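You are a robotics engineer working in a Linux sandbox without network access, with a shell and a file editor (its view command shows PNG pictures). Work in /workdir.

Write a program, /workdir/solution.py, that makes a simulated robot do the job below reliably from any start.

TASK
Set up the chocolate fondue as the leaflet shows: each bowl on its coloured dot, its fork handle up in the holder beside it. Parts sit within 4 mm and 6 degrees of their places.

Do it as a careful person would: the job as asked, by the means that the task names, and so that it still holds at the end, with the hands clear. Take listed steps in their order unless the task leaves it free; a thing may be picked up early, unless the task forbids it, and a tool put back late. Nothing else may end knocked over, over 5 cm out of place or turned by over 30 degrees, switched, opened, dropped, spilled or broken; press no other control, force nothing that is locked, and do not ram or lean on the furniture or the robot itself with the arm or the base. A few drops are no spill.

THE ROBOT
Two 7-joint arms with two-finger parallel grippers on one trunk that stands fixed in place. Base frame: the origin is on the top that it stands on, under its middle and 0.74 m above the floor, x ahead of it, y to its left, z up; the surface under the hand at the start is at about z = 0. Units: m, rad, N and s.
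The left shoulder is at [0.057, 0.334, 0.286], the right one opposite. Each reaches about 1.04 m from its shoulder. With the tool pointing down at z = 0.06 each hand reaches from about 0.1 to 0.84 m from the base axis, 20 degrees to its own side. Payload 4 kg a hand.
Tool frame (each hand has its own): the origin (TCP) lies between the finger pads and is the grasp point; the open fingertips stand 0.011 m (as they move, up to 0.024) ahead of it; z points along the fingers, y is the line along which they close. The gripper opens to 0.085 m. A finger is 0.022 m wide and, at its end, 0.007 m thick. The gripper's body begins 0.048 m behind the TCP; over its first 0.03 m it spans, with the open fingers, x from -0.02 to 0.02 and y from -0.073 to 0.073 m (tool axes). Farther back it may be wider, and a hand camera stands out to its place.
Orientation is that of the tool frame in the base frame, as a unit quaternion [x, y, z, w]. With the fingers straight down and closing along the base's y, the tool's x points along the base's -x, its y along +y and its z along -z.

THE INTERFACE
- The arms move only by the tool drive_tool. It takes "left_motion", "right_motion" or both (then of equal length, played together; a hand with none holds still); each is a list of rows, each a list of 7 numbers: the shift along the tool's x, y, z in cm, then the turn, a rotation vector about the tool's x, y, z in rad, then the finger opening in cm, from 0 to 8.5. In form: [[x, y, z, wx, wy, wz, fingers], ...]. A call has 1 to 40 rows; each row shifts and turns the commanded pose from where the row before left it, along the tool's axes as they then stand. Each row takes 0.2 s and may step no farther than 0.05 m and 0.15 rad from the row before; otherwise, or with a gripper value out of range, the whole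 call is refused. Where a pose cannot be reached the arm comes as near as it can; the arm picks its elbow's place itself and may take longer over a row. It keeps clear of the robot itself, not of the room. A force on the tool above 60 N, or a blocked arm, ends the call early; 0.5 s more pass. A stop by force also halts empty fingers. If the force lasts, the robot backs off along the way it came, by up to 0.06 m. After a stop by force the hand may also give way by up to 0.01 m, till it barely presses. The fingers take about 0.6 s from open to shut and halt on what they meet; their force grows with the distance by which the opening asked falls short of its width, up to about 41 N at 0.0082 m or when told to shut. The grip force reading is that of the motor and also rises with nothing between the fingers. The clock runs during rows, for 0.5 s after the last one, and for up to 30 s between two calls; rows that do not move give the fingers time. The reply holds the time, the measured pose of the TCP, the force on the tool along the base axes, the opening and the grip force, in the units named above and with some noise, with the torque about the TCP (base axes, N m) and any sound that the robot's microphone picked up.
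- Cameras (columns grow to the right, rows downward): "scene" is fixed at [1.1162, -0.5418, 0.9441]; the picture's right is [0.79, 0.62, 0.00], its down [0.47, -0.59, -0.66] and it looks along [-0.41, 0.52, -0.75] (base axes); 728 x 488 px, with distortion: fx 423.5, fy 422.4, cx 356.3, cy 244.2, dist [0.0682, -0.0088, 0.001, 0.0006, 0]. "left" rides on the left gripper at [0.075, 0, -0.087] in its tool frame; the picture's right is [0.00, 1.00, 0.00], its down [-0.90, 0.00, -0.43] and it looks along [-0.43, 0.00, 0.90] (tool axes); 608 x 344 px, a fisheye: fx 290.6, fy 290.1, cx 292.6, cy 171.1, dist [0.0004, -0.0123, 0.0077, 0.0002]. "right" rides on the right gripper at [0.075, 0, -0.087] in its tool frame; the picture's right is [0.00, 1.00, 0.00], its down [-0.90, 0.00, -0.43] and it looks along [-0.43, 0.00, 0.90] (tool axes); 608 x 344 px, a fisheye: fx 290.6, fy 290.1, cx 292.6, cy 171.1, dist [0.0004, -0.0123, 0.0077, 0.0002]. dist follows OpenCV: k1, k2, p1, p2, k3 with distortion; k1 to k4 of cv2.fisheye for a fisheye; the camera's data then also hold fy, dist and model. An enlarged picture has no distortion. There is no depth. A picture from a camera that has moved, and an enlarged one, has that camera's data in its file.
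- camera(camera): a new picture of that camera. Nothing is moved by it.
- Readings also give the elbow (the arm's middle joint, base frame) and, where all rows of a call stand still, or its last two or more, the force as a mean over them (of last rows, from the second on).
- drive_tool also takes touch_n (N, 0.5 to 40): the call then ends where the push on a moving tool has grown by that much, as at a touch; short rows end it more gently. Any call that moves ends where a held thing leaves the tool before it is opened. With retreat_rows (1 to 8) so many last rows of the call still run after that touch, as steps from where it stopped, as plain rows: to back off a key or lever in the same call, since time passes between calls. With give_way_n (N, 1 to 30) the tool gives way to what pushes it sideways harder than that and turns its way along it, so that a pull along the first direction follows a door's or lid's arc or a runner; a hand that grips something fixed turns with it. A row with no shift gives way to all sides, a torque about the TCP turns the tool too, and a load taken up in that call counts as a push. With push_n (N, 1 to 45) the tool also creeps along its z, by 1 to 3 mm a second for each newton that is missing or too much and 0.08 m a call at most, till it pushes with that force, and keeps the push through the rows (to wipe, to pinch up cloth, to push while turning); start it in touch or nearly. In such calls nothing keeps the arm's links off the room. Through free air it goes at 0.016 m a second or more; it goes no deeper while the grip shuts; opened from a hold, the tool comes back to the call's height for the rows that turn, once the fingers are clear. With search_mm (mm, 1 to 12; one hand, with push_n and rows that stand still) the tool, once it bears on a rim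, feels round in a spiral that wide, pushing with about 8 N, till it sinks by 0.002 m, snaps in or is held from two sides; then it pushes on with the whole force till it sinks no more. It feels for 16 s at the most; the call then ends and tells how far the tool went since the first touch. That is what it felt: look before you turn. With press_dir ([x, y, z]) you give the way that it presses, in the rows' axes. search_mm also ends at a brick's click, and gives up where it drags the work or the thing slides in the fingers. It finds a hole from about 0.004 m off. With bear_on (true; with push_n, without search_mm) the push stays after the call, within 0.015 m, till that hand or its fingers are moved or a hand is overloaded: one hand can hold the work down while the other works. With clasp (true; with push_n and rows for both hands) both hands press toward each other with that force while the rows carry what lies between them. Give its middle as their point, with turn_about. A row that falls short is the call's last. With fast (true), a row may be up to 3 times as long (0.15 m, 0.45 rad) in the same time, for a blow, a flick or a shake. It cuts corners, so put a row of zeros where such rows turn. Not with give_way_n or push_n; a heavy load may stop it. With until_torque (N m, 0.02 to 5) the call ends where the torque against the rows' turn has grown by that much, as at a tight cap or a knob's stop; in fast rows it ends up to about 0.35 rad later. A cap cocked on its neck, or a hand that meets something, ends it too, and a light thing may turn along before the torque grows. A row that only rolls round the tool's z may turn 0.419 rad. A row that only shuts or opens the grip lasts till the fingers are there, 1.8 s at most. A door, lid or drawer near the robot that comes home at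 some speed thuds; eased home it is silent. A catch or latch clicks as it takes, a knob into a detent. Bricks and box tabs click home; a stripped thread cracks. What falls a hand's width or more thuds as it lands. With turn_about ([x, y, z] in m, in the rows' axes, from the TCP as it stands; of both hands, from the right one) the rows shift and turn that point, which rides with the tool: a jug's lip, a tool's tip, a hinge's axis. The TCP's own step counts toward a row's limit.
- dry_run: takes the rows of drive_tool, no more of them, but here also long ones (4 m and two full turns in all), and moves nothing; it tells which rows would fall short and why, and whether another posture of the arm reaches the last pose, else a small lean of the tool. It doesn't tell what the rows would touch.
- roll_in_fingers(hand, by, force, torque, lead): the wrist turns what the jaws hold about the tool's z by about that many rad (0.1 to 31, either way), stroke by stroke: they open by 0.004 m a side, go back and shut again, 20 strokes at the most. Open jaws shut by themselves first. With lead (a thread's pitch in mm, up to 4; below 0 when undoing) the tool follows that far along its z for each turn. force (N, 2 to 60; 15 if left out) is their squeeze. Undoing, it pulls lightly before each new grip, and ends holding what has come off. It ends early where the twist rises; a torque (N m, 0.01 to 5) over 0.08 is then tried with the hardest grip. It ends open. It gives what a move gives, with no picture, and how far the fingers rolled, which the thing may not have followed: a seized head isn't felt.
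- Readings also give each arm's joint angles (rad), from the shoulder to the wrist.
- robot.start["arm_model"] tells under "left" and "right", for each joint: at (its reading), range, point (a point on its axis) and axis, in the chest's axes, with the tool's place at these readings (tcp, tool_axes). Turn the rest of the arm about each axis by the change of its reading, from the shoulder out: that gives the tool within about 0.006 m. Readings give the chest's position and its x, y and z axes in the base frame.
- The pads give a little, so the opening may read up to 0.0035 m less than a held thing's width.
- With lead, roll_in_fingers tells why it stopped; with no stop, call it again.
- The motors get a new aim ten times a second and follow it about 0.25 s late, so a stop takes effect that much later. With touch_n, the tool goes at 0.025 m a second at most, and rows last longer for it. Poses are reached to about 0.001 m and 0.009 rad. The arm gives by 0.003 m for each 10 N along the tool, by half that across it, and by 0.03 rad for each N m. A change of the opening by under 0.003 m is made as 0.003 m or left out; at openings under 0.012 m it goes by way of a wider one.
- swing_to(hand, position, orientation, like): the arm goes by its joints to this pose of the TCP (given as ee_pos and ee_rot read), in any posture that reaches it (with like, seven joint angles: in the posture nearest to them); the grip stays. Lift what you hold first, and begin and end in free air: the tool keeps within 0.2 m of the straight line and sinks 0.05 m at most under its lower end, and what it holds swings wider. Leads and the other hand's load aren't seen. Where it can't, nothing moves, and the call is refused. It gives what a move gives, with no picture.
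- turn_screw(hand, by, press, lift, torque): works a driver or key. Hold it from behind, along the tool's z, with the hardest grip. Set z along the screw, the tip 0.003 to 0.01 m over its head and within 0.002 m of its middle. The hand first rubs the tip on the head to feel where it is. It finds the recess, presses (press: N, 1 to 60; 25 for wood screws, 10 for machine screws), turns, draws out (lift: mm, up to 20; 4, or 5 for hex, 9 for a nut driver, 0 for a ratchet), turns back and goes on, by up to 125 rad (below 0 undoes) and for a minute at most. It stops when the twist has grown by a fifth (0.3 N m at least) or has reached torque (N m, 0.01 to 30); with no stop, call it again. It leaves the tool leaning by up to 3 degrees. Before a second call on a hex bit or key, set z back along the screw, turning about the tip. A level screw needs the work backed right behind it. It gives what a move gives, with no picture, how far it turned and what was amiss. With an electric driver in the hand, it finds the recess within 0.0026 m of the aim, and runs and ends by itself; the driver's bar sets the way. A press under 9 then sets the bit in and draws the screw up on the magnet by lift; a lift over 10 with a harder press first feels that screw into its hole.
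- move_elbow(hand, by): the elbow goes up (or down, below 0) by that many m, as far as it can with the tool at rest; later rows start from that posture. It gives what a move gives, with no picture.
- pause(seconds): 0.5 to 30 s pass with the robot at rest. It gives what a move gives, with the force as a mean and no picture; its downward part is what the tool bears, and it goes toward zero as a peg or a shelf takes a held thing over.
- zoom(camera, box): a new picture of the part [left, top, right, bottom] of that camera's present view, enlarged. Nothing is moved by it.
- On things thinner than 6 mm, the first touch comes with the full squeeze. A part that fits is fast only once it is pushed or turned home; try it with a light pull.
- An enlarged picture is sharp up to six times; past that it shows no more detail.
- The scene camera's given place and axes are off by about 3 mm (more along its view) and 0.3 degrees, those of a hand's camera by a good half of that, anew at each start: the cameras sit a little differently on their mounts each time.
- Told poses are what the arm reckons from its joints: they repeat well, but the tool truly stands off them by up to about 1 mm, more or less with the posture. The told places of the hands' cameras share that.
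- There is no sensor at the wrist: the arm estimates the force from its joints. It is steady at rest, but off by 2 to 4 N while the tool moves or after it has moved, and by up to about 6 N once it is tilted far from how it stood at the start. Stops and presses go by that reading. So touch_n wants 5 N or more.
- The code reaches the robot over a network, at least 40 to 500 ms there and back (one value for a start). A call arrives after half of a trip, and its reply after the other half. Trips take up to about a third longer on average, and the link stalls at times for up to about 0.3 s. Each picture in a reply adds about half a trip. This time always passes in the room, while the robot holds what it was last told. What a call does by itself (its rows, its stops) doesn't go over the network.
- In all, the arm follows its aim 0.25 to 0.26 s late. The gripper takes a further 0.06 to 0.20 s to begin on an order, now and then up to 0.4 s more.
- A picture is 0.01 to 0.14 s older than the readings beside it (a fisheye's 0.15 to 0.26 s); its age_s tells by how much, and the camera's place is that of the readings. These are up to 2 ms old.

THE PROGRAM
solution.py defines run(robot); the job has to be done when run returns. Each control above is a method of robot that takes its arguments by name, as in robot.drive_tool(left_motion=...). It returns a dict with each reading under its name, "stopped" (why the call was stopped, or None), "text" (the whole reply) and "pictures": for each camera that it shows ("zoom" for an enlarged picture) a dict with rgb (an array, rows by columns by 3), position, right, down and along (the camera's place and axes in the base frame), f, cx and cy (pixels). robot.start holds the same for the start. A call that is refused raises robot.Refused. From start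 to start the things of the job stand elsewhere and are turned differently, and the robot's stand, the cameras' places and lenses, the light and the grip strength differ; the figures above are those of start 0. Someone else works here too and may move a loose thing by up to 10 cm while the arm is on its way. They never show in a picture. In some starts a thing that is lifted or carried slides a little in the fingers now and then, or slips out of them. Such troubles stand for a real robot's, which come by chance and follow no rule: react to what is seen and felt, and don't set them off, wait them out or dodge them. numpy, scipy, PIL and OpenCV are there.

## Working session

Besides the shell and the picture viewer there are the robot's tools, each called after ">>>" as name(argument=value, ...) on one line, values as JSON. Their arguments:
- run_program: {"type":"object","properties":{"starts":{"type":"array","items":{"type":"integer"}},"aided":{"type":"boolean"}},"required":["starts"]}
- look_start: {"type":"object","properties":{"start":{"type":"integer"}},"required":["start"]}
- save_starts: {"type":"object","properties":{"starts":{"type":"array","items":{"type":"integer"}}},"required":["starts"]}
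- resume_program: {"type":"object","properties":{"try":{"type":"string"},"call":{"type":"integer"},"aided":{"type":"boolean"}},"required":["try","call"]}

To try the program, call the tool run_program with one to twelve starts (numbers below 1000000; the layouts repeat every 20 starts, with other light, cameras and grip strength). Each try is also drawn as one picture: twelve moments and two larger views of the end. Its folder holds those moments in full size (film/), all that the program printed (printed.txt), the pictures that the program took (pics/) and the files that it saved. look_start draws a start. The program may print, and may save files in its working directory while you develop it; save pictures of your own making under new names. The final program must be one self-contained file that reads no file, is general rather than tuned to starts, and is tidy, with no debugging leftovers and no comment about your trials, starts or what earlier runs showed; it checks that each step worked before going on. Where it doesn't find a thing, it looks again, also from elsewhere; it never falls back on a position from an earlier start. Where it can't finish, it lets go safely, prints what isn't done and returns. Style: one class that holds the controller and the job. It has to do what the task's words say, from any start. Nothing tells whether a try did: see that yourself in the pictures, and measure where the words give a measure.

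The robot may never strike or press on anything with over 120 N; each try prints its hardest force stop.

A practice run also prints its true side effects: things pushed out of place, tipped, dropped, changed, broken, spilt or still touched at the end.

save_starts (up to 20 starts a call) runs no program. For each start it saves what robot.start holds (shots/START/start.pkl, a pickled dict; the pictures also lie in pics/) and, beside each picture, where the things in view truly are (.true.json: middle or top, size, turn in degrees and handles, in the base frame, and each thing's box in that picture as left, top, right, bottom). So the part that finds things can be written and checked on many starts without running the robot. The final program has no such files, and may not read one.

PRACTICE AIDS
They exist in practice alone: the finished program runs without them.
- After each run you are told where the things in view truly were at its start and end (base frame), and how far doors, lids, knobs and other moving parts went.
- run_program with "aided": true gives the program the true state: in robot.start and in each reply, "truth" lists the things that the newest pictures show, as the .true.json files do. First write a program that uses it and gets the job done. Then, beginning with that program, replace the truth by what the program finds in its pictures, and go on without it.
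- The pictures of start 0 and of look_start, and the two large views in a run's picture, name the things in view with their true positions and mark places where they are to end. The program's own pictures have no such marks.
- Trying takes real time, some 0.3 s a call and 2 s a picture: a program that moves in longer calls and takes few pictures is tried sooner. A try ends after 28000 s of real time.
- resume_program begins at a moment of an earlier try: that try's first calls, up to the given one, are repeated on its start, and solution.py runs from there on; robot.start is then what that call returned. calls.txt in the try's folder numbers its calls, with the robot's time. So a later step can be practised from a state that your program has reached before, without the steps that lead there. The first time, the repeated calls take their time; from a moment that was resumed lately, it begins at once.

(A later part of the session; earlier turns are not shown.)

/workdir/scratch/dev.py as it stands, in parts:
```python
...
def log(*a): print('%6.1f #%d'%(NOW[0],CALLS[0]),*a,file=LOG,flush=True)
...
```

```bash
cd /workdir && for f in $(grep -l "slipped out" runs/0[23]*/log.txt); do awk -v f=$f '/drive . 1 /{if(!input)t=$1} /TAKE/{input=0} /PUT/{input=1} /PRINT.*slipped out/{s=$1-t; n=$4" "$5; getline; print f,n,s,$6,$7,$8}' $f; done; grep -n -A75 "leg 2 slipped" runs/032_start23/log.txt | grep -v elbow | grep -v " m[0-9]* .* e0\.[0-4]" | grep -v "no place" | cut -c1-175
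```

```text
runs/026_start6/log.txt leg 3: 5.2 [492.0, 30.0, 165.0]
runs/027_start23/log.txt red bowl: 2 [782.0, 274.0, 89.0]
runs/027_start23/log.txt yellow bowl: 2.4 [727.0, 348.0, 94.0]
runs/031_start302/log.txt tealight: the 5.5 [506.0, -3.0, 93.0]
runs/031_start319/log.txt blue bowl: 1.6 [537.0, 384.0, 84.0]
runs/032_start14/log.txt green bowl: 4.7 [528.0, 387.0, 193.0]
runs/032_start19/log.txt red bowl: 1.7 [672.0, 408.0, 83.0]
runs/032_start23/log.txt tealight: the 1.5 [170.0, -156.0, 70.0]
runs/032_start23/log.txt leg 2: 5.2 [384.0, 18.0, 133.0]
runs/032_start9/log.txt leg 2: 4.7 [607.0, -50.0, 133.0]
390: 493.3 #223 PRINT leg 2: the leg 2 slipped out
391- 494.5 #224    drive l 1  [384.0, 18.0, 133.0] err [0.0, 0.3, 0.0] 0.000 w5.9 F [-0.6, 0.3, -0.5] 
392- 496.5 #225    drive l 6  [384.0, 18.0, 179.0] err [-0.3, 0.3, 0.5] 0.000 w5.9 F [-0.5, -0.6, 0.4] 
393- 496.5 #225 INSTALL leg 2
394- 496.5 #225 FIND leg 2
395- 499.1 #226    drive l 9  [321.0, -36.0, 205.0] err [0.2, -0.8, -0.9] 0.006 w5.9 F [-0.9, 0.3, -0.6] 
396- 500.7 #227    drive l 1  [321.0, -36.0, 206.0] err [0.1, -0.1, 0.3] 0.003 w85.3 F [0.1, -0.4, 0.4] 
397- 506.0 #229    drive l 20  [417.0, -40.0, 211.0] err [0.2, 0.7, -1.1] 0.004 w85.3 F [0.4, 0.3, -0.3] [0.7, 0.8, -0.3, 1.0, 0.3, 1.6, 0.1]
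401- 506.0 #230   m142 leg 2 [46, 47] e0.56 p0.55 s0.36 d [-1.2, -8.0, 0.6] [0.2, 0.1, 0.0] err[-0.0, 1.2, -14.8] tilt 0
405- 506.0 #230   m146 leg 2 [46, 47] e0.72 p0.77 s0.47 d [0.5, 0.9, -0.8] [0.2, -0.2, 0.0] err[0.1, 1.2, -1.6] tilt 0
413- 506.0 #230   m154 leg 2 [46, 47] e0.63 p0.75 s0.99 d [-0.2, 0.5, 1.8] [-0.3, 0.1, 2.5] err[-2.0, -10.4, -0.7] tilt 96
414- 506.0 #230   m155 leg 2 [46, 47] e0.68 p0.71 s0.99 d [3.1, 0.2, 1.0] [-0.7, 0.1, 2.4] err[-0.2, 0.8, -2.2] tilt 96
417- 506.0 #230  spot leg 2 True 4.5s [354.0, -30.1, 25.3]
418- 506.0 #230 TAKE leg 2
420- 506.0 #230  plan left leg 2 0.015 3.5 0.3s (np.int64(0), np.int64(17))
421- 514.9 #231    drive l 14  [366.0, 47.0, 112.0] err [-0.7, 0.8, 1.0] 0.007 w85.3 F [-1.6, -0.8, 1.4] 
422- 514.9 #232   m158 leg 2 [48] e0.69 p0.67 s0.99 d [-0.0, -0.5, -0.1] [-0.0, 0.0, -0.0] err[-0.2, 0.4, -2.3] tilt 96
423- 517.1 #233    drive l 1  [366.0, 47.0, 112.0] err [-0.4, 0.1, 0.1] 0.006 w20.8 F [-2.1, -0.4, 1.3] 
424- 518.7 #234    drive l 4  [363.0, 30.0, 74.0] err [-0.5, 0.5, -0.7] 0.004 w20.8 F [0.8, 0.2, 0.6] 
425- 521.0 #235    drive l 7 {'touch_n': 9} [363.0, 22.0, 58.0] err [0.8, 0.0, 0.4] 0.004 w20.8 F [-0.9, 0.0, 0.2] 
426- 522.8 #236    drive l 5 {'touch_n': 9} [361.0, 17.0, 47.0] err [-1.0, 0.0, -0.1] 0.006 w20.8 F [-0.3, -0.6, 0.1] 
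427- 524.0 #237    drive l 1  [361.0, 17.0, 47.0] err [0.2, 0.0, 0.2] 0.003 w11.9 F [-0.3, -0.6, 0.4] 
428- 526.1 #238    drive l 7  [361.0, 18.0, 102.0] err [0.2, 0.4, -0.4] 0.000 w11.9 F [0.6, -1.0, -0.4] 
429- 526.1 #238 PUT left leg 2
430- 531.1 #239    drive l 20  [373.0, 9.0, 110.0] err [0.4, -0.4, -0.3] 0.007 w11.9 F [0.1, -1.2, -1.3] [1.3, 1.0, -0.0, 1.5, 0.9, 1.5, 0.5]
431- 531.1 #240   m159 leg 2 [49] e0.79 p0.39 s0.71 d [-0.4, -0.7, 0.2] [-0.8, 0.5, -0.0] err[1.8, 1.8, -0.6] tilt 6
432- 531.1 #240   m160 board [49] e0.62 p0.24 s0.65 d [-0.2, -0.7, -0.0] [-0.0, -0.0, 0.1] err[-0.2, 0.1, -0.4] tilt 0
433- 534.4 #241    drive l 7 {'touch_n': 8} [372.0, 9.0, 95.0] err [-0.4, 0.3, -0.2] 0.007 w11.9 F [0.3, -0.8, -1.8] 
434- 536.0 #242    drive l 4 {'touch_n': 8} [373.0, 8.0, 90.0] err [0.3, 0.1, 0.4] 0.007 w11.9 F [-0.6, -0.8, -1.0] 
435- 537.6 #243    drive l 4 {'touch_n': 8} [373.0, 8.0, 86.0] err [0.2, -0.3, 0.4] 0.004 w11.9 F [-0.3, -0.6, -0.5] 
436- 539.4 #244    stopped: stopped in row 5 (left hand): the force on the tool changed by as much as was asked; the commanded pose now li
437- 539.4 #244    drive l 12 {'touch_n': 8} [373.0, 8.0, 81.0] err [0.3, -0.2, 24.9] 0.004 w11.9 F [-0.7, -0.9, 0.5] 
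438- 541.0 #245    drive l 4  [373.0, 8.0, 102.0] err [-0.1, -0.1, 0.6] 0.000 w11.9 F [-0.9, -0.9, -1.4] 
439- 541.0 #246   m161 leg 2 [50] e0.75 p0.41 s0.71 d [-0.7, -1.2, -1.2] [-0.5, 0.4, -0.0] err[1.0, 1.4, -1.1] tilt 6
440- 541.0 #246   m162 board [50] e0.55 p0.22 s0.65 d [0.2, 0.0, -0.1] [-0.0, 0.0, -0.0] err[-0.1, 0.1, -0.6] tilt 0
441- 543.7 #247    drive l 4 {'touch_n': 10} [373.0, 10.0, 95.0] err [-0.4, 0.7, -0.2] 0.004 w11.9 F [-0.7, -0.6, -1.4] 
442- 545.3 #248    drive l 4 {'touch_n': 10} [373.0, 9.0, 90.0] err [-0.1, -0.3, 0.8] 0.010 w11.6 F [-0.2, -0.5, -1.2] 
443- 546.9 #249    drive l 4 {'touch_n': 10} [374.0, 9.0, 85.0] err [0.1, 0.4, -0.7] 0.004 w11.6 F [0.2, -0.7, -1.2] 
444- 548.9 #250    stopped: stopped in row 6 (left hand): the force on the tool changed by as much as was asked; the commanded pose now li
445- 548.9 #250    drive l 12 {'touch_n': 10} [374.0, 9.0, 81.0] err [0.1, 0.2, 24.0] 0.011 w11.9 F [0.1, -0.9, -1.3] 
446- 550.6 #251    drive l 4  [374.0, 9.0, 102.0] err [0.0, 0.1, 0.6] 0.007 w11.9 F [-0.5, -0.6, -1.4] 
447- 554.3 #252    drive r 14  [437.0, 7.0, 241.0] err [0.0, 0.2, 0.3] 0.002 w85.3 F [1.1, -1.6, 0.6] 
448- 560.3 #254    drive r 23  [380.0, 76.0, 241.0] err [0.0, -0.4, 0.2] 0.006 w85.3 F [0.3, -1.3, 0.0] [1.0, 0.7, -0.1, 1.1, 0.2, 1.6, 0.7]
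449- 560.3 #255   m163 leg 2 [51, 52] e0.68 p0.61 s0.92 d [-3.6, -4.0, 0.3] [-4.1, 4.3, 0.1] err[0.2, 1.1, 0.2] tilt 6
450- 560.3 #255   m164 leg 2 [51, 52] e0.68 p0.62 s0.92 d [-3.6, -4.0, 0.7] [-4.0, 4.4, 0.2] err[0.3, 1.0, 0.5] tilt 6
451- 560.3 #255   m165 board [51, 52] e0.83 p0.36 s0.65 d [0.5, 0.1, -0.0] [0.0, 0.0, -0.1] err[0.4, 0.3, -0.6] tilt 0
455- 560.3 #255 PRINT leg 2: the left arm finds no free way
456- 560.3 #255 SET_DOWN left
```

```bash
cd /workdir && grep -n "^LEG" -A6 src/a_shapes.py; awk '$1>=900 && $1<=1200' runs/032_start4/log.txt | grep -v elbow | grep -v " m[0-9]* .* e0\.[0-3]" | grep -v "stopped:" | grep -v "board" | grep -v "touch_n" | cut -c1-150 | sed 's/\.0\([],]\)/\1/g; s/ err \[[^]]*\] 0\.0[0-9]*//; s/ F \[[^]]*\]//' | head -90
```

```text
178:LEG_CUPS = [(77.5, y) for y in (12, 59, 106)]
179-
180-BOARD = make_shape(
181-    edges=[rim(23, 24, 24), rim(20.2, 22.5, 16, wall=0), border(94.75, 149.75, 15.5, 8)]
182-    + [rim(r, z, 20, *at, wall=0) for at in DOTS.values() for r, z in ((12, 18), (26, 23))]
183-    + [rim(r, z, 14, *at, wall=0) for at in SOCKETS for r, z in ((9.5, 34), (6.4, 32.5))]
184-    + [rim(r, z, 14, *at, wall=0) for at in HOLDERS.values() for r, z in ((8, 63), (4.9, 61.4))],
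--
218:LEG = make_shape(
219-    edges=[rim(6, 74.8, 20), rim(4, 85.6, 14), rim(6, 1, 24, face=-1)],
220-    walls=[wall(6, 4, 73, 24), wall(4, 78, 85, 4)],
221-    spots=[("black", rod(25, 68, 7), 1), ("black", rod(82, 86, 2), -0.2),
222-           ("black", np.vstack([circle(16, z, 4) for z in (40, 60)]), -0.6)],
223-    tubes=[(0, 0, 0, 6, 0, 75), (0, 0, 0, 4, 75, 87)], middle=50, round_=True)
224-
 900.1 #396    drive l 7  [543, 393, 93] w54.8 
 900.1 #396 PUT left blue bowl
 905.1 #399 DROP blue bowl from [545, 302, 85] to [([535, 318, 28], 17)]
 905.1 #399 PRINT blue bowl: the blue bowl was dropped
 905.1 #399 INSTALL blue bowl
 905.1 #399 FIND blue bowl
 907.7 #400    drive l 7  [550, 302, 220] w67.6 
 908.8 #401    drive l 1  [550, 302, 220] w85.3 
 913.1 #403    drive l 16  [575, 358, 209] w85.3 [-0.1, 0.7, 0.2, 1.2, -0.4, 1.5, -0.7]
 913.1 #404   m527 blue bowl [98, 99] e0.40 p0.00 s0.99 d [5.3, 11.5, -6.1] [-15.2, 1.5, 0] err[19.7, -148.6, 0.8] tilt 17
 913.1 #404   m529 blue bowl [98, 99] e0.53 p0.71 s0.98 d [-0.2, -0.1, 3.5] [-0.2, -0.3, -0] err[-2.4, 0.3, -3.9] tilt 17
 913.1 #404   m533 blue bowl [98, 99] e0.49 p0.70 s0.99 d [-5.6, 3.8, -10.6] [0.4, -0.2, -0] err[-0.8, 0.1, -3.2] tilt 17
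 913.1 #404   m536 blue bowl [98, 99] e0.44 p0.48 s0.69 d [-1.6, 0, -6.4] [-0.3, -0.1, 0.6] err[134.4, -39.3, -3.5] tilt 17
 913.1 #404   m538 blue bowl [98, 99] e0.42 p0.34 s0.83 d [-0.6, -0.3, 2.8] [-0, -0, 0.2] err[111.3, -6, 5.8] tilt 17
 913.1 #404   m539 blue bowl [98, 99] e0.49 p0.29 s0.98 d [0.1, 0.8, 2.1] [-0.1, -0, 1.7] err[98.9, -44.7, 5.1] tilt 17
 913.1 #404   m540 blue bowl [98, 99] e0.41 p0.36 s0.86 d [0.6, -0.4, 2.8] [0.7, 0.1, -0.2] err[137.3, -0, 20.6] tilt 17
 913.1 #404   m542 blue bowl [98, 99] e0.52 p0.29 s0.98 d [-1.2, 0.9, -7.2] [-0.5, 0, 1.7] err[103.9, -8.9, 10.9] tilt 17
 913.1 #404   m543 blue bowl [98, 99] e0.50 p0.25 s0.98 d [-0.5, 0.5, -5.9] [0.3, 0.1, 0.5] err[81.9, -9.7, 12] tilt 17
 913.1 #404   m544 blue bowl [98, 99] e0.51 p0.76 s0.97 d [3.3, 3.9, 3.1] [-0.2, -0.3, -0] err[-2.3, 0, -4.4] tilt 17
 913.1 #404   m545 blue bowl [98, 99] e0.47 p0.71 s0.99 d [-5.7, -7.1, -10.8] [0.5, -0.1, 0] err[-0.1, 0.3, -3.4] tilt 17
 913.1 #404   m547 blue bowl [98, 99] e0.43 p0.14 s0.78 d [5.3, 5.6, -0.7] [-0.2, -0, -0.7] err[119.3, -17.9, 2.2] tilt 17
 913.1 #404   m550 blue bowl [98, 99] e0.57 p0.29 s0.90 d [-8.4, -1.9, -4.3] [2.5, 0.1, 2.7] err[103.8, -7.4, 12.9] tilt 17
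 913.1 #404  spot blue bowl False 10.2s False
 925.6 #405    drive l 6  [518, 312, 209] w85.3 
 928.8 #407    drive l 10  [481, 221, 217] w85.3 
 928.8 #408   m552 blue bowl [100, 101] e0.41 p0.00 s0.99 d [-3.7, 11.4, -3.1] [-10.6, 5.3, 0] err[11.8, -150, 4.1] tilt 17
 928.8 #408   m553 blue bowl [100, 101] e0.41 p0.00 s0.99 d [-0.2, -0, -0.1] [-0.1, 0.2, -0] err[11.7, -150, 4] tilt 17
 928.8 #408   m554 blue bowl [100, 101] e0.66 p0.93 s0.99 d [0.6, 1.4, 2.7] [0.3, -0.5, 0] err[-3.1, 0.2, -4.6] tilt 17
 928.8 #408   m557 blue bowl [100, 101] e0.67 p0.86 s0.99 d [-1.6, -2.3, -9.1] [-0, -0.1, -0] err[-3.3, -0.1, -2.1] tilt 17
 928.8 #408   m560 blue bowl [100, 101] e0.44 p0.17 s0.86 d [-2.9, 6.9, 3.3] [-0.1, -0, 0.2] err[137.6, -16, 6.2] tilt 17
 928.8 #408   m561 blue bowl [100, 101] e0.50 p0.49 s0.98 d [3.4, -5, 1.7] [0.2, 0, 0.1] err[119.5, 0.2, 4.6] tilt 17
 928.8 #408   m564 blue bowl [100, 101] e0.53 p0.04 s0.98 d [2.7, 6.3, -1.1] [-0.4, -0.1, -0.6] err[114.2, 18.6, 17.1] tilt 17
 928.8 #408  spot blue bowl True 5.8s [532.1, 318.3, 5.9]
 928.8 #408 TAKE blue bowl
 928.8 #408  plan left blue bowl 0.015 3.5 0.8s (np.int64(16), np.int64(2))
 938.0 #409    drive l 8  [524, 306, 107] w85.3 
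 938.0 #410   m567 blue bowl [102] e0.60 p0.89 s0.96 d [0.1, -0.1, -0.1] [0, -0, -0] err[-3, 0, -4.6] tilt 17
 939.7 #411    drive l 1  [524, 306, 107] w68.4 
 941.3 #412    drive l 4  [528, 312, 68] w68.4 
 946.9 #415    drive l 1  [532, 317, 39] w57.1 
 949.0 #416    drive l 7  [531, 316, 94] w57.1 
 949.0 #416 PUT left blue bowl
 954.0 #417    drive l 20  [548, 155, 83] w57.1 [0, 0.7, -0.4, 1.7, 0.3, 0.6, 0.3]
 954.0 #418   m568 blue bowl [103] e0.42 p0.95 s0.80 d [-0.1, -0.2, -0.7] [-0, 0, 0] err[0.3, 1.5, -5.1] tilt 16
 954.0 #418   m569 blue bowl [103] e0.46 p0.96 s0.77 d [-0.4, -2.6, 1.3] [-3.8, -3.5, 0] err[-1.2, 0.3, -3.1] tilt 16
 956.8 #419    drive l 3  [548, 154, 84] w57.1 
 958.4 #420    drive r 1  [421, -420, 320] w85.3 
 975.3 #427    swing r 7 [453, 154, 195] [0.7, 0.9, -0.9, 1.4, -1.8, -1.3, -1.9] off 0.03
 976.4 #428    drive r 1  [453, 154, 196] w85.3 
 979.8 #430    drive r 3  [453, 154, 195] w85.3 
 979.8 #431   m571 blue bowl [104, 105] e0.46 p0.58 s0.58 d [-1.5, -0.1, -1.9] [-1.2, -0.5, -0] err[-1.4, 1.9, -5.4] tilt 16
 979.8 #431   m572 blue bowl [104, 105] e0.47 p0.54 s0.57 d [1.4, -2.5, -1.4] [-5.3, -3.6, -0.1] err[0.5, 0.8, -5] tilt 16
 983.5 #432    drive l 3  [548, 155, 83] w57.1 
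 983.5 #433   m574 blue bowl [106] e0.43 p0.95 s0.82 d [-0.4, 0.1, -1.4] [-0.1, -0.1, 0] err[0.1, 2.1, -5.4] tilt 15
 983.5 #433   m575 blue bowl [106] e0.48 p0.96 s0.77 d [-0.9, -2.6, 1.1] [-3.9, -2.7, 0] err[-1.2, 0.6, -2.9] tilt 15
 986.4 #434    drive l 3  [548, 154, 83] w57.1 
 987.9 #435    drive r 3  [454, 154, 195] w85.3 
 991.1 #437    drive r 3  [452, 153, 195] w85.3 
 991.1 #438   m577 blue bowl [107, 108] e0.46 p0.58 s0.58 d [-1.3, 0.1, -1.5] [-1, -0.8, -0] err[-1.5, 2.1, -5.6] tilt 15
 991.1 #438   m578 blue bowl [107, 108] e0.48 p0.51 s0.58 d [1.1, -1.5, -1.6] [-4.3, -2.9, -0.1] err[0.3, 1.4, -5.7] tilt 15
 994.9 #439    drive l 3  [548, 154, 84] w57.1 
 994.9 #440   m580 blue bowl [109] e0.42 p0.95 s0.80 d [-0.3, -0.4, -1.3] [-0.2, -0.2, 0] err[-0.5, 1.9, -5] tilt 16
 994.9 #440   m581 blue bowl [109] e0.47 p0.96 s0.78 d [-0.9, -2.7, 0.7] [-3.7, -2.7, 0.1] err[-1.8, 0.7, -3.1] tilt 16
 997.8 #441    drive l 3  [548, 154, 84] w57.1 
 999.3 #442    drive r 3  [453, 154, 195] w85.3 
1002.5 #444    drive r 3  [453, 154, 195] w85.3 
1002.5 #445   m583 blue bowl [110, 111] e0.46 p0.56 s0.61 d [-1, -0.2, -1.3] [-1.6, -1, -0.1] err[-1.3, 2.5, -5.2] tilt 15
1002.5 #445   m584 blue bowl [110, 111] e0.46 p0.57 s0.61 d [-1.1, -0.4, -1.3] [-2.2, -0.9, -0.1] err[-1.4, 2.5, -5.2] tilt 15
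1006.2 #446    drive l 3  [548, 154, 83] w57.1 
1006.2 #447   m586 blue bowl [112] e0.41 p0.94 s0.81 d [-0.2, -0.2, -1.4] [-0.3, -0.2, 0] err[-0.3, 2, -4.5] tilt 16
1006.2 #447   m587 blue bowl [112] e0.47 p0.97 s0.78 d [-1.2, -2.1, 0.3] [-2.5, -2.1, 0.1] err[-1.8, 0.8, -2.9] tilt 16
1006.2 #447   m588 blue bowl [112] e0.48 p0.97 s0.78 d [-0.1, -0.1, 0] [-0, 0.1, -0] err[-1.9, 0.7, -2.9] tilt 16
1009.0 #448    drive l 3  [548, 154, 84] w57.1 
1010.5 #449    drive r 3  [453, 154, 195] w85.3 
1013.5 #451    drive r 3  [453, 154, 195] w85.3 
1013.5 #452   m590 blue bowl [113, 114] e0.45 p0.58 s0.58 d [-1.5, 0, -1.7] [-1.3, -0.8, -0] err[-1.8, 2.5, -5] tilt 15
1013.5 #452   m591 blue bowl [113, 114] e0.50 p0.52 s0.58 d [1.2, -1.8, -1.7] [-4.7, -2.6, -0.2] err[0.4, 1.8, -5] tilt 15
1016.9 #453    drive l 3  [548, 154, 84] w57.1 
1016.9 #454   m593 blue bowl [115] e0.40 p0.97 s0.79 d [-0.2, -0.6, -0.3] [-0.4, -0.4, 0] err[-0.3, 1.7, -3.8] tilt 15
1016.9 #454   m594 blue bowl [115] e0.46 p0.97 s0.75 d [0.6, -3.1, 1.6] [-5.6, -4.7, -0] err[-0.9, 0.8, -2.1] tilt 15
1019.5 #455    drive l 3  [548, 154, 82] w57.1 
1019.5 #455 PRINT blue bowl: the blue bowl doesn't go into its place
1019.5 #455 SET_DOWN left
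1027.7 #456    drive l 20  [531, 317, 95] w57.1 [0.3, 0.6, 0.3, 1.8, -0, 0.7, -1.1]
1035.4 #459    drive l 1  [532, 316, 39] w68.4 
1037.3 #460    drive l 6  [532, 316, 84] w68.4 
1037.3 #460 INSTALL blue bowl
1037.3 #460 TAKE blue bowl
1040.3 #461    drive l 11  [419, 421, 319] w68.4 
1042.3 #462  plan right blue bowl 0.015 3.5 0.3s (np.int64(0), np.int64(6))
```

```bash
cd /workdir && sed -n 95,284p src/b_vision.py
```

```text
            distances.append(cv2.distanceTransform((~alike).astype(np.uint8), cv2.DIST_L2, 3))
        maps["edges"] = cKDTree(edge_key(places, found)), np.array(distances)
    return maps["edges"]


def cells(view, places):
    """Row and column of picture places, and whether they are in the picture and not behind the own hand."""
    height, width = view["free"].shape
    cols, rows = np.rint(np.clip(places, -5, 5000)).astype(int).T
    inside = (cols > 1) & (cols < width - 2) & (rows > 1) & (rows < height - 2)
    rows, cols = (rows * inside).T, (cols * inside).T
    return rows, cols, inside.T & view["free"][rows, cols]


def outline(shape, view, relative):
    """The outline of a shape at poses in the camera's axes.

    Gives its points, their places, normal directions and metres per pixel, and which face the camera.
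    """
    eye = invert(relative)[:, None, :3, 3]
    edges, walls = shape["edges"], shape["walls"]
    sight = eye - edges[:, :3]
    facing = np.maximum((sight * edges[:, 6:9]).sum(-1), (sight * edges[:, 9:]).sum(-1)) > 0
    off = eye[..., :2] - walls[:, :2]
    share = walls[:, 3] / np.maximum(length(off), 1e-6)
    bearing = np.arctan2(off[..., 1], off[..., 0]) + walls[:, 4] * np.arccos(np.minimum(share, 1))
    sides = walls[:, :3] + walls[:, 3:4] * np.stack([np.cos(bearing), np.sin(bearing), 0 * bearing], -1)
    points = np.concatenate([np.broadcast_to(edges[:, :3], sight.shape), sides], 1)
    ways = np.vstack([edges[:, 3:6], np.tile([0, 0, 1.0], (len(walls), 1))])
    seen = apply(relative, points)
    places = pixels(view, seen)
    way = pixels(view, apply(relative, points + 0.3 * MM * ways)) - places
    angles = np.arctan2(way[..., 0], -way[..., 1])
    return points, places, angles, np.maximum(seen[..., 2], 0.02) / view["f"], np.hstack([facing, share < 0.9])


def paint_score(shape, view, poses):
    """How well the colours in the picture agree with the shape at each pose."""
    relative = invert(view["pose"]) @ poses
    score = 0.0
    for colour, points, weight in shape["spots"]:
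        rows, cols, visible = cells(view, pixels(view, apply(relative, points)))
        shown = np.maximum(visible.sum(1), 0.5 * len(points))
        score = score + weight * (likeness(view, colour)[rows, cols] * visible).sum(1) / shown
    return score


def edge_score(shape, view, poses, slack=0.0):
    """The share of the shape's outline in view that lies on edges of the picture, and the share in view."""
    _, places, angles, scale, facing = outline(shape, view, invert(view["pose"]) @ poses)
    rows, cols, visible = cells(view, places)
    visible &= facing & view.get("in_sight", True)
    bins = np.rint(angles * EDGE_BINS / np.pi).astype(int) % EDGE_BINS
    off = edges_of(view)[1][bins, rows, cols] / np.maximum(max(slack, 0.3 * MM) / scale, 1.5)
    count = visible.sum(1)
    on_edge = (np.exp(-0.5 * off * off) * visible).sum(1)
    return on_edge / np.maximum(count, 0.3 * facing.sum(1) + 1), count / (facing.sum(1) + 1)


def moved(base, pivot, change):
    return pivot @ rigid(change[..., :3], change[..., 3:6]) @ invert(pivot) @ base


def settle(shape, views, base, pivot, change, spread, reach):
    """Draw the shape onto the nearest edges, from several starts at once.

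    A change is a shift and a turn in the pivot's axes; six more numbers move the camera on its
    mount. The spread tells how large each of them is expected to be, with 0 for those that are fixed.
    """
    free = np.flatnonzero(spread)
    probes = np.vstack([np.zeros(len(spread)), 1e-5 * np.eye(len(spread))[free]])
    change = change.copy()
    for gate in np.r_[np.geomspace(max(reach, 0.4 * MM), 0.3 * MM, 8), [0.3 * MM] * 3]:
        trials = change + probes[:, None]
        poses = moved(base, pivot, trials)
        mount = rigid(trials[..., 6:9], trials[..., 9:]) if len(spread) > 6 else np.eye(4)
        matrix = np.tile(np.diag(spread[free] ** -2.0), (len(change), 1, 1))
        pull = -change[:, free] / spread[free] ** 2
        for view in views:
            relative = invert(view["pose"] @ mount) @ poses
            points, places, angles, scale, facing = outline(shape, view, relative[0])
            tree = edges_of(view)[0]
            nearest = tree.data[tree.query(edge_key(np.clip(places, -999, 4999), angles))[1]]
            normal = np.stack([np.cos(angles), np.sin(angles)], -1) * scale[..., None]
            off = ((nearest[..., :2] - places) * normal).sum(-1)
            width = np.maximum(gate, 1.1 * scale)
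            alike = length(nearest[..., 2:] - edge_key(places, angles)[..., 2:]) < EDGE_ANGLE_WEIGHT
            near = length(nearest[..., :2] - places) * scale < 2.5 * width
            visible = cells(view, places)[2] & facing & view.get("in_sight", True)
            weight = (visible & alike & near) / (1 + (2 * off / width) ** 2) ** 2
            weight = weight / (0.5 * width) ** 2 * 20 / len(points[0])
            slope = ((pixels(view, apply(relative[1:], points)) - places) * normal).sum(-1) / 1e-5
            matrix += np.einsum("ikp,kp,jkp->kij", slope, weight, slope)
            pull += np.einsum("ikp,kp->ki", slope, weight * off)
        change[:, free] += np.linalg.solve(matrix, pull[..., None])[..., 0]
    return change


def rate(shape, views, poses, slack=0.0):
    """Edge agreement, colour agreement and share in view of poses, over several pictures."""
    edge, shown = np.array([edge_score(shape, view, poses, slack) for view in views]).transpose(1, 0, 2)
    paint = np.array([paint_score(shape, view, poses) for view in views])
    weight = (shown + 1e-3) / (shown + 1e-3).sum(0)
    return (edge * weight).sum(0), (paint * weight).sum(0), shown.max(0)


def middle_of(shape, pose):
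    return pose[..., :3, 3] + shape["middle"] * pose[..., :3, 2]


def leeway(shape, pose, level, height, tilt, heading):
    """The spread of a resting thing's pose in its own axes."""
    upward = pose[2, :3] ** 2
    turns = (tilt + (heading - tilt) * upward) * [1, 1, not shape["round"]]
    return np.r_[level + (height - level) * upward, turns]


def fit(shape, views, guess, spread, pivot=None):
    """The pose near a guess that agrees best with the pictures: a coarse round, then a fine one about the best."""
    spread, guess = np.asarray(spread, float), squared(guess)
    pivot = guess @ along(2, shape["middle"]) if pivot is None else squared(pivot)
    random, best = np.random.default_rng(0), np.zeros(6)
    for size in (spread, np.minimum(spread, [0.002] * 3 + [0.04] * 3)):
        reach = max(0.3 * size[:3].max(), 0.015 * size[3:].max(), 0.7 * MM)
        tries = 4000 if reach > 2 * MM else 600
        changes = random.normal(size=(tries, 6)) * size * np.where(np.arange(tries) < tries / 3, 0.35, 1)[:, None]
        changes = best + changes
        edge, paint, _ = rate(shape, views, moved(guess, pivot, changes), 0.6 * reach)
        starts = np.vstack([best, changes[np.argsort(-edge - 0.4 * paint)[:13]]])
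        changes = np.vstack([best, settle(shape, views, guess, pivot, starts, spread, reach)])
        edge, paint, shown = rate(shape, views, moved(guess, pivot, changes))
        score = edge + 0.4 * paint - 0.003 * ((changes / np.maximum(spread, 1e-9)) ** 2).sum(1)
        top = 1 + np.argmax(score[1:])
        best = changes[top]
    return dict(pose=moved(guess, pivot, best), edge=edge[top], paint=paint[top], shown=shown[top], score=score[top])


def is_seen(find):
    return find["edge"] > 0.55 and find["paint"] > 0.3 and find["shown"] > 0.3


def scan(shape, view, rest, turns, point, half=0.22):
    """Search around a point for a shape in a resting pose, turned any of some ways; likely poses, best first."""
    step = float(np.clip(0.06 * (shape["high"] - shape["low"])[:2].min(), 4 * MM, 10 * MM))
    ticks = np.arange(-half, half + step / 2, step)
    grid = np.stack(np.meshgrid(point[0] + ticks, point[1] + ticks, [0.0]), -1).reshape(-1, 3)
    centre = middle_of(shape, rest)
    rest = rigid([-centre[0], -centre[1], 0]) @ rest
    grid = grid[cells(view, pixels(view, apply(invert(view["pose"]), grid + [0, 0, centre[2]])))[2]]
    pool, paints = [], []
    for turned in about(2, turns) @ rest:
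        poses = np.tile(turned, (len(grid), 1, 1))
        poses[:, :3, 3] += grid
        paint = paint_score(shape, view, poses)
        keep = np.argsort(-paint)[:3000 // len(turns) + 40]
        pool.append(poses[keep[paint[keep] > 0.15]])
        paints.append(paint[keep[paint[keep] > 0.15]])
    pool, paints = np.concatenate(pool), np.concatenate(paints)
    if not len(pool):
        return []
    pool = pool[np.argsort(-edge_score(shape, view, pool, 0.6 * step)[0] - 0.6 * paints)]
    starts = distinct(shape, pool[:600], 1.9 * step, 40)
    pivots = rigid(middle_of(shape, starts))
    spread = np.array([0.01, 0.01, 0.002, 0.003, 0.003, 0.1])
    poses = moved(starts, pivots, settle(shape, [view], starts, pivots, np.zeros((len(starts), 6)), spread, step))
    edge, paint, _ = rate(shape, [view], poses)
    order = np.argsort(-edge - 0.4 * paint)
    order = order[(edge[order] > 0.3) & (paint[order] > 0.15)]
    return distinct(shape, poses[order], 0.02, 4, any_turn=True)


def distinct(shape, poses, gap, most, any_turn=False):
    """The first poses of a ranking that differ from all before them."""
    kept = []
    while len(poses) and len(kept) < most:
        kept.append(poses[0])
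        far = length(middle_of(shape, poses) - middle_of(shape, poses[0])) > gap
        poses = poses[far | ((apart(poses, poses[0])[1] > 0.3) & (not any_turn))]
    return np.array(kept)


def fit_mount(views, boards):
    """The board's pose and the camera's error on its mount, from the board's pose in each of several pictures."""
    rows = [np.c_[np.eye(3), -view["pose"][:3, :3]] for view in views] + [np.eye(6)[2:3], 0.1 * np.eye(6)[3:]]
    values = [board[:3, 3] for board in boards] + [[0.0], np.zeros(3)]
    centre, shift = np.linalg.lstsq(np.vstack(rows), np.concatenate(values), rcond=None)[0].reshape(2, 3)
    level = rigid([*centre[:2], 0], [0, 0, np.arctan2(*np.mean(boards, 0)[1::-1, 0])])
    spread = np.array([0.003, 0.003, 0.0005, 0.002, 0.002, 0.01] + [0.002] * 3 + [0.004] * 3)
    change = settle(BOARD, views, level, level, np.r_[np.zeros(6), shift, np.zeros(3)][None], spread, 0.0015)[0]
    return moved(level, level, change), rigid(change[6:9], change[9:])
```

```bash
cd /workdir && cat scratch/vt.py; sed -n 208,246p src/a_shapes.py;  awk '$1>=1042 && $1<=1190' runs/032_start4/log.txt | grep -v " m[0-9]* .* e0\.[0-3]" | grep -v "board" | grep -v "touch_n" | cut -c1-150 | sed 's/\.0\([],]\)/\1/g; s/ err \[[^]]*\] 0\.0[0-9]*//; s/ F \[[^]]*\]//' | tail -32
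```

```text
import sys,time,pickle,glob; sys.path.insert(0,'/workdir/scratch')
from meas import sheet
exec(''.join(open(f'/workdir/src/{n}.py').read() for n in ['a_shapes','b_vision','c_body','d_parts','e_job']))
def loadrun(n,s='*'):
    D=pickle.load(open(glob.glob(f'/workdir/runs/{n:03d}_start{s}/dev.pkl')[0],'rb'))
    for v in D['views']:
        v['rgb']=cv2.imdecode(v['rgb'],1); v['maps']={}; v['free']=hand_mask(v,v['width'],v['mount'])
    return D
def draw(v,items,edges=True,scale=1,crop=None):
    im=v['rgb'].copy(); im[~v['free']]=im[~v['free']]//2+np.array([0,0,70],'u1')
    if scale!=1: im=cv2.resize(im,None,fx=scale,fy=scale,interpolation=cv2.INTER_AREA if scale<1 else cv2.INTER_CUBIC)
    if edges:
        d=(edges_of(v)[0].data[:,:2]+.5)*scale-.5; d=np.clip(np.rint(d).astype(int),0,np.array(im.shape[1::-1])-1); im[d[:,1],d[:,0]]=(255,255,255)
    for sh,pose in items:
        _,u,a,s,f=outline(sh,v,(invert(v['pose'])@pose)[None])
        for q in u[0][f[0]]:
            if abs(q).max()<3000: cv2.circle(im,tuple(np.rint((q+.5)*scale-.5).astype(int)),1,(255,0,255),-1)
    if crop: im=im[int(crop[1]*scale):int(crop[3]*scale),int(crop[0]*scale):int(crop[2]*scale)]
    return im
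def show(n,r,frame=np.eye(4)):
    P=invert(frame)@r['pose']; print(n,np.round(P[:3,3]*1000,2),np.round(np.degrees(turn_of(P)),2),'e%.2f p%.2f s%.2f'%(r['edge'],r['paint'],r['shown']))
def mshow(D,ids,out='/workdir/scratch/a.png',cols=3,edges=False,scale=1):
    ims=[]
    for i in ids:
        m=D['meas'][i]
        for k in m['views']: ims.append(draw(D['views'][k],[(SHAPES[m['name']],m['result']['pose'])],edges,scale))
    sheet(ims,out,min(cols,len(ims)))
def ortho(v,frame,z,half,s):
    g=np.arange(-half,half,s); X=np.stack(np.broadcast_arrays(g[:,None],g[None,:],z),-1).reshape(-1,3)
    u=pixels(v,apply(invert(v['pose'])@frame,X)).reshape(len(g),len(g),2).astype('f4')
    im=cv2.remap(v['rgb'],u[...,0],u[...,1],cv2.INTER_CUBIC)
    for k in np.arange(-.2,.21,.02):
        x=int(round((k+half)/s))
        if 0<=x<len(g): col=(255,0,0) if abs(k)<1e-6 else (0,255,255) if abs(round(k*100))==10 else (0,120,255); im[::5,x]=col; im[x,::5]=col
    return im
def dims(pairs,build,A,B,top=5,sig=.5):
    """pairs: (view,pose); build(a,b)->shape rows"""
    S=np.zeros((len(A),len(B)))
    for i,a in enumerate(A):
        for j,b in enumerate(B):
            rows=build(a,b); sh=make_shape(edges=[rows] if rows.shape[1]==12 else [np.zeros((0,12))],walls=[rows] if rows.shape[1]==5 else [],spots=[],tubes=[(0,0,0,1,0,1)])
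            tot=n=0
            for v,p in pairs:
                _,u,ang,sc,f=outline(sh,v,(invert(v['pose'])@p)[None]); ok=cells(v,u)[2]&f
                if not ok.any(): continue
                t=edges_of(v)[0]; q=t.data[t.query(edge_key(u[ok],ang[ok]))[1]]; nrm=np.stack([np.cos(ang[ok]),np.sin(ang[ok])],-1)
                off=((q[:,:2]-u[ok])*nrm).sum(1); good=(length(q[:,:2]-u[ok])<2.5)&(length(q[:,2:]-edge_key(u[ok],ang[ok])[:,2:])<2.5)
                tot+=(np.exp(-.5*(off/sig)**2)*good).sum(); n+=ok.sum()
            S[i,j]=tot/max(n,1)
    from scipy.ndimage import maximum_filter
    m=(S==maximum_filter(S,5)); idx=np.argwhere(m); idx=idx[np.argsort(-S[m])][:top]
    return [(round(float(A[i]),2),round(float(B[j]),2),round(S[i,j],2)) for i,j in idx]
    spots=[("brown", [(78, 100, 0), (105, 65, 0), (105, 135, 0), (-67, -150, 0), (-55, -70, 0), (-55, -30, 0)], 1),
           ("brown", [(20, 150, 0), (105, -170, 0), (105, 0, 0), (105, 185, 0), (-130, 100, 0)], -1)],
    boxes=[(0, 0, -3, 155, 215, 5)])
LEAFLET_REST = about(1, np.radians(60.5)) @ along(0, -0.1525)

TEALIGHT = make_shape(
    edges=[rim(18.1, 14.1, 40, wall=0), rim(19.2, 14.1, 40), rim(19, 0, 16, face=-1)],
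    spots=[("pink", circle(13, 14, 8), 1), ("pink", circle(26, 14, 8), -0.7)],
    tubes=[(0, 0, 0, 19, 0, 15)], middle=10, round_=True)

LEG = make_shape(
    edges=[rim(6, 74.8, 20), rim(4, 85.6, 14), rim(6, 1, 24, face=-1)],
    walls=[wall(6, 4, 73, 24), wall(4, 78, 85, 4)],
    spots=[("black", rod(25, 68, 7), 1), ("black", rod(82, 86, 2), -0.2),
           ("black", np.vstack([circle(16, z, 4) for z in (40, 60)]), -0.6)],
    tubes=[(0, 0, 0, 6, 0, 75), (0, 0, 0, 4, 75, 87)], middle=50, round_=True)

RING = make_shape(
    edges=[rim(48.5, 9, 48), rim(42.5, 9, 48, wall=0), rim(48.5, 0, 36, face=0), rim(42.5, 0, 36, face=0, wall=-1)]
    + [rim(7.85, 9, 18, *at) for at in SOCKETS] + [rim(4.85, 8, 10, *at, wall=0) for at in SOCKETS],
    spots=[("black", circle(45.3, 7, 12), 0.7), ("black", circle(33, 7, 6), -0.7),
           ("black", np.vstack([circle(5.5, 7, 3, *at) for at in SOCKETS]), 0.3)],
    tubes=[(0, 0, 42.3, 48.3, 0, 9)] + [(*at, 4.6, 7.7, 0, 9) for at in SOCKETS], middle=7)

POT = make_shape(
    edges=[rim(46.85, 60.4, 56), rim(42.8, 60.4, 56, wall=0), rim(46.9, 28.4, 32, face=-1)],
    walls=[wall(46.9, 32, 57, 5)],
    spots=[("cream", circle(45, 61, 10), 0.6), ("cream", circle(36, 52, 6), 0.4)],
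    tubes=[(0, 0, 43, 47, 28, 61), (0, 0, 0, 41, 0, 30)], middle=50, round_=True)


def bowl_shape(colour):
    return make_shape(
        edges=[rim(27.8, 34.4, 48), rim(24.8, 34.4, 48, wall=0), rim(26.9, 11.9, 28, face=-1)],
        walls=[wall(27.6, 18, 32, 4)],
        spots=[(colour, circle(26, 34, 10), 1), (colour, circle(40, 30, 8), -0.5)],
        tubes=[(0, 0, 0, 28, 0, 35)], middle=28, round_=True)


1172.3 #523 CHECK right blue bowl
1174.7 #524    elbow right [1.19, 1.01, 0.19, 1.21, 0.74, 0.9, -2.13]
1174.7 #524    elbow right [1.19, 1.01, 0.19, 1.21, 0.74, 0.9, -2.13]
1174.7 #524    elbow right [1.19, 1.01, 0.19, 1.21, 0.74, 0.9, -2.13]
1174.7 #524    elbow left [0.39, 0.93, -0.07, 0.72, 0.14, 1.77, 0.26]
1174.7 #524    elbow left [0.39, 0.93, -0.07, 0.72, 0.14, 1.77, 0.26]
1174.7 #524    elbow left [0.39, 0.93, -0.07, 0.72, 0.14, 1.77, 0.26]
1174.7 #524    elbow right [1.19, 1.01, 0.19, 1.21, 0.74, 0.9, -2.13]
1174.7 #524    elbow right [1.19, 1.01, 0.19, 1.21, 0.74, 0.9, -2.13]
1174.7 #524    elbow right [1.19, 1.01, 0.19, 1.21, 0.74, 0.9, -2.13]
1182.5 #525    drive r 5  [560, 181, 114] w67.9 
1182.5 #525    elbow right [1.15, 1.05, 0.16, 1.04, 0.7, 1, -2.02]
1182.5 #525    elbow right [1.15, 1.05, 0.16, 1.04, 0.7, 1, -2.02]
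1182.5 #525    elbow right [1.15, 1.05, 0.16, 1.04, 0.7, 1, -2.02]
1182.5 #525    elbow right [1.15, 1.05, 0.16, 1.04, 0.7, 1, -2.02]
1182.5 #525    elbow right [1.15, 1.05, 0.16, 1.04, 0.7, 1, -2.02]
1182.5 #525    elbow right [1.15, 1.05, 0.16, 1.04, 0.7, 1, -2.02]
1182.5 #525    elbow right [1.15, 1.05, 0.16, 1.04, 0.7, 1, -2.02]
1182.5 #525    elbow right [1.15, 1.05, 0.16, 1.04, 0.7, 1, -2.02]
1182.5 #525    elbow right [1.15, 1.05, 0.16, 1.04, 0.7, 1, -2.02]
1182.5 #525 PRINT blue bowl: the right arm finds no free way
1182.5 #525 INSTALL blue bowl
1182.5 #525  placed blue bowl True 0.7mm 0.3deg TRUE 0.9mm 0deg
1182.5 #525    elbow right [1.15, 1.05, 0.16, 1.04, 0.7, 1, -2.02]
1182.5 #525    elbow right [1.15, 1.05, 0.16, 1.04, 0.7, 1, -2.02]
1182.5 #525    elbow right [1.15, 1.05, 0.16, 1.04, 0.7, 1, -2.02]
1182.5 #525    elbow left [0.39, 0.93, -0.07, 0.72, 0.14, 1.77, 0.26]
1182.5 #525    elbow left [0.39, 0.93, -0.07, 0.72, 0.14, 1.77, 0.26]
1182.5 #525    elbow left [0.39, 0.93, -0.07, 0.72, 0.14, 1.77, 0.26]
1182.5 #525    elbow right [1.15, 1.05, 0.16, 1.04, 0.7, 1, -2.02]
1182.5 #525    elbow right [1.15, 1.05, 0.16, 1.04, 0.7, 1, -2.02]
1182.5 #525    elbow right [1.15, 1.05, 0.16, 1.04, 0.7, 1, -2.02]
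```

```bash
cd /workdir && cat > scratch/lv.sh <<'E'
#!/bin/bash
# lv.sh RUN_DIR T0 T1
awk -v a=$2 -v b=$3 '$1>=a && $1<=b' /workdir/runs/$1/log.txt | grep -v " m[0-9]* .* e0\.[0-3]" | grep -v "elbow" | grep -v "stopped: stopped" | cut -c1-170 | sed 's/\.0\([],]\)/\1/g; s/ 0\.0[0-9]* w/ w/; s/ F \[[^]]*\]//; s/ err \[-\?[01]\(\.[0-9]\)\?, -\?[01]\(\.[0-9]\)\?, -\?[01]\(\.[0-9]\)\?\]//; s/np.int64//g; s/{.touch_n.: \([0-9]*\)}/t\1/; s/  */ /g'
E
chmod +x scratch/lv.sh; scratch/lv.sh 032_start4 1042 1175 | grep -v " t[0-9]" | tail -28; sed -n 1,60p src/c_body.py
```

```text
1110.4 #491 m620 blue bowl [120] e0.77 p1.00 s0.87 d [5.2, -3.3, -1.9] [-2.9, -4.3, 0] err[1.5, 1.8, -3.5] tilt 13
1110.4 #491 m621 board [120] e0.54 p0.01 s0.20 d [0.3, -0.2, 0.1] [0, 0, -0] err[0.4, -0.5, -0.6] tilt 0
1120.2 #496 drive r 4 [536, 162, 77] w56.3 
1120.2 #497 m622 blue bowl [121] e0.79 p0.99 s0.81 d [-0.4, -0.2, 0.6] [-0.3, -0.5, -0] err[0.5, 2, 0.6] tilt 13
1120.2 #497 m623 board [121] e0.51 p0.01 s0.19 d [0.1, -0.2, 0] [-0, 0, 0] err[0.2, -0.5, -0.7] tilt 0
1129.0 #502 drive r 4 [536, 163, 77] w56.3 
1132.2 #503 drive l 11 [584, 184, 210] w68.4 
1133.5 #504 drive l 1 [584, 184, 210] w85.3 
1138.7 #506 drive l 20 [574, 114, 209] w85.3 [0.4, 0.9, -0.1, 0.9, 0.2, 1.7, 0.5]
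1138.7 #507 m624 blue bowl [122, 123] e0.53 p0.88 s0.97 d [-1.1, -0.4, -4.3] [-0.6, 0.1, -0.3] err[-0.2, 1.2, -2.2] tilt 12
1138.7 #507 m625 blue bowl [122, 123] e0.61 p0.87 s0.97 d [-0.7, -3, -2.8] [-5, -0.4, -2.4] err[0, -0, -0.8] tilt 12
1138.7 #507 m626 blue bowl [122, 123] e0.63 p0.87 s0.94 d [-0.1, -0.3, -0.1] [-0.8, 0.1, -0.5] err[-0.1, -0, -1] tilt 12
1138.7 #507 m627 board [122, 123] e0.60 p0.39 s0.39 d [0.1, 0, 0.1] [0, -0, 0] err[0.2, -0.3, -0.6] tilt 0
1143.2 #508 drive r 5 [537, 161, 89] w56.3 
1144.6 #509 drive l 3 [574, 114, 214] w85.3 
1149.2 #511 drive l 17 [593, 171, 214] w85.3 [0.2, 0.9, 0.1, 0.9, -0.2, 1.7, -0.5]
1149.2 #512 m628 blue bowl [124, 125] e0.68 p0.88 s0.93 d [-0, -0.2, 0.4] [-0.6, 1.4, -0.6] err[0.2, 0, -1.3] tilt 7
1149.2 #512 m629 blue bowl [124, 125] e0.84 p0.86 s0.93 d [-0.3, -2, 1.2] [-5.5, 3, -3.4] err[0.4, -0.2, -0.7] tilt 7
1149.2 #512 m630 blue bowl [124, 125] e0.84 p0.86 s0.97 d [0, -0.2, 0.1] [-0.4, -0, -0.2] err[0.5, -0.3, -0.6] tilt 7
1149.2 #512 m631 board [124, 125] e0.55 p0.34 s0.26 d [0.1, 0, 0.2] [0, 0, 0.1] err[0.3, -0.3, -0.5] tilt 0
1153.9 #513 drive r 6 [535, 159, 89] w56.3 
1155.3 #514 drive l 3 [593, 172, 216] w85.3 
1159.4 #516 drive l 14 [586, 124, 215] w85.3 
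1159.4 #517 m632 blue bowl [126, 127] e0.82 p0.83 s0.98 d [-0.3, -0.1, -0.4] [-0.2, 0.2, -0.1] err[-0, 0.3, 0.1] tilt 1
1159.4 #517 m633 board [126, 127] e0.59 p0.29 s0.30 d [-0, -0.1, 0.1] [0, 0, 0] err[0.2, -0.4, -0.4] tilt 0
1170.4 #522 drive r 1 [535, 159, 54] w67.9 
1172.3 #523 drive r 6 [535, 159, 92] err [-0.1, -0.1, -7.3] w67.9 
1172.3 #523 CHECK right blue bowl


# ---------------------------------------------------------------- the robot's body

def fingertip(width):
    """How far the fingertips stand ahead of the TCP at an opening."""
    return 0.024 - 0.013 * (max(width - 0.01, 0) / 0.075) ** 2


def hand_blocks(width):
    """Corner points of the pieces of the gripper that its own camera sees, in the tool's axes."""
    half, tip = width / 2 / MM, fingertip(width) / MM
    joint = (58 + 0.2 * half, -62 - 0.5 * half)
    pieces = [(11.5, [(half, tip), (half + 7.5, tip), (half, tip - 39), (half + 7.5, tip - 39)]),
              (8.0, [(half + 7, tip - 6), (half + 15, tip - 6), (half + 7, tip - 39), (half + 15, tip - 39)]),
              (15.0, [(half + 3, tip - 37), (half + 34, tip - 37), (half + 34, tip - 55), (half + 3, tip - 52)]),
              (20.0, [(half + 1.5, tip - 40), (half + 14, tip - 37), (20, -76), (7, -76)]),
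              (15.0, [(half + 17, tip - 46), (half + 34, tip - 42), (joint[0] + 9, joint[1]), (joint[0] - 12, joint[1])]),
              (16.0, [(0, -47), (24, -47), (42, -75), (0, -75)])]
    return [np.array([[x, side * y, z] for x in (-deep, deep) for y, z in corners]) * MM
            for deep, corners in pieces for side in (-1, 1)]


def hand_mask(view, width, mount):
    """Which pixels of a hand camera's picture the gripper leaves free."""
    hidden = np.zeros(view["rgb"].shape[:2], np.uint8)
    for block in hand_blocks(width):
        corners = np.clip(pixels(view, apply(invert(mount), block)), -3000, 3000).astype(np.int32)
        cv2.fillConvexPoly(hidden, cv2.convexHull(corners), 1)
    return cv2.dilate(hidden, np.ones((5, 5), np.uint8)) == 0


def hand_boxes(width):
    """The gripper as boxes in the tool's axes, in millimetres."""
    half, tip = width / 2 / MM, fingertip(width) / MM
    joint = -74 - 0.5 * half
    fingers = [(half + 3.6, tip - 19.5, 11, 3.6, 19.5), (half + 10.5, tip - 23, 8, 3.7, 16),
               (half + 18.5, tip - 46, 15, 15.5, 9), (50 + 0.25 * half, (joint + tip - 44) / 2, 16, 16, (tip - 44 - joint) / 2)]
    return np.array([(0, side * y, z, *sizes) for y, z, *sizes in fingers for side in (-1, 1)]
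                    + [(0, 0, -66, 20, 40, 18), (0, 0, -108, 36, 40, 30), (-42, 0, -98, 12, 19, 19),
                       (66, 0, -96, 32, 22, 16), (20, 0, -150, 59, 42, 13)], float)


def box_balls(boxes):
    """Balls (centre and radius) that fill boxes."""
    balls = []
    for centre, half in zip(boxes[:, :3], boxes[:, 3:]):
        r = half.min()
        ticks = [np.linspace(r - h, h - r, int(np.ceil(1.3 * (h - r) / r)) + 1) for h in half]
        for places, radius in ((ticks, r), ([(0.15 * r - h, h - 0.15 * r) for h in half], 0.15 * r)):
            points = centre + np.stack(np.meshgrid(*places), -1).reshape(-1, 3)
            balls.append(np.c_[points, np.full(len(points), radius)])
    return np.vstack(balls)


def hand_balls(width):
    """Balls that fill the gripper and the wrist behind it."""
    return np.vstack([box_balls(hand_boxes(width)), np.c_[rod(-205, -325, 5), np.full(5, 45)]]) * MM
```

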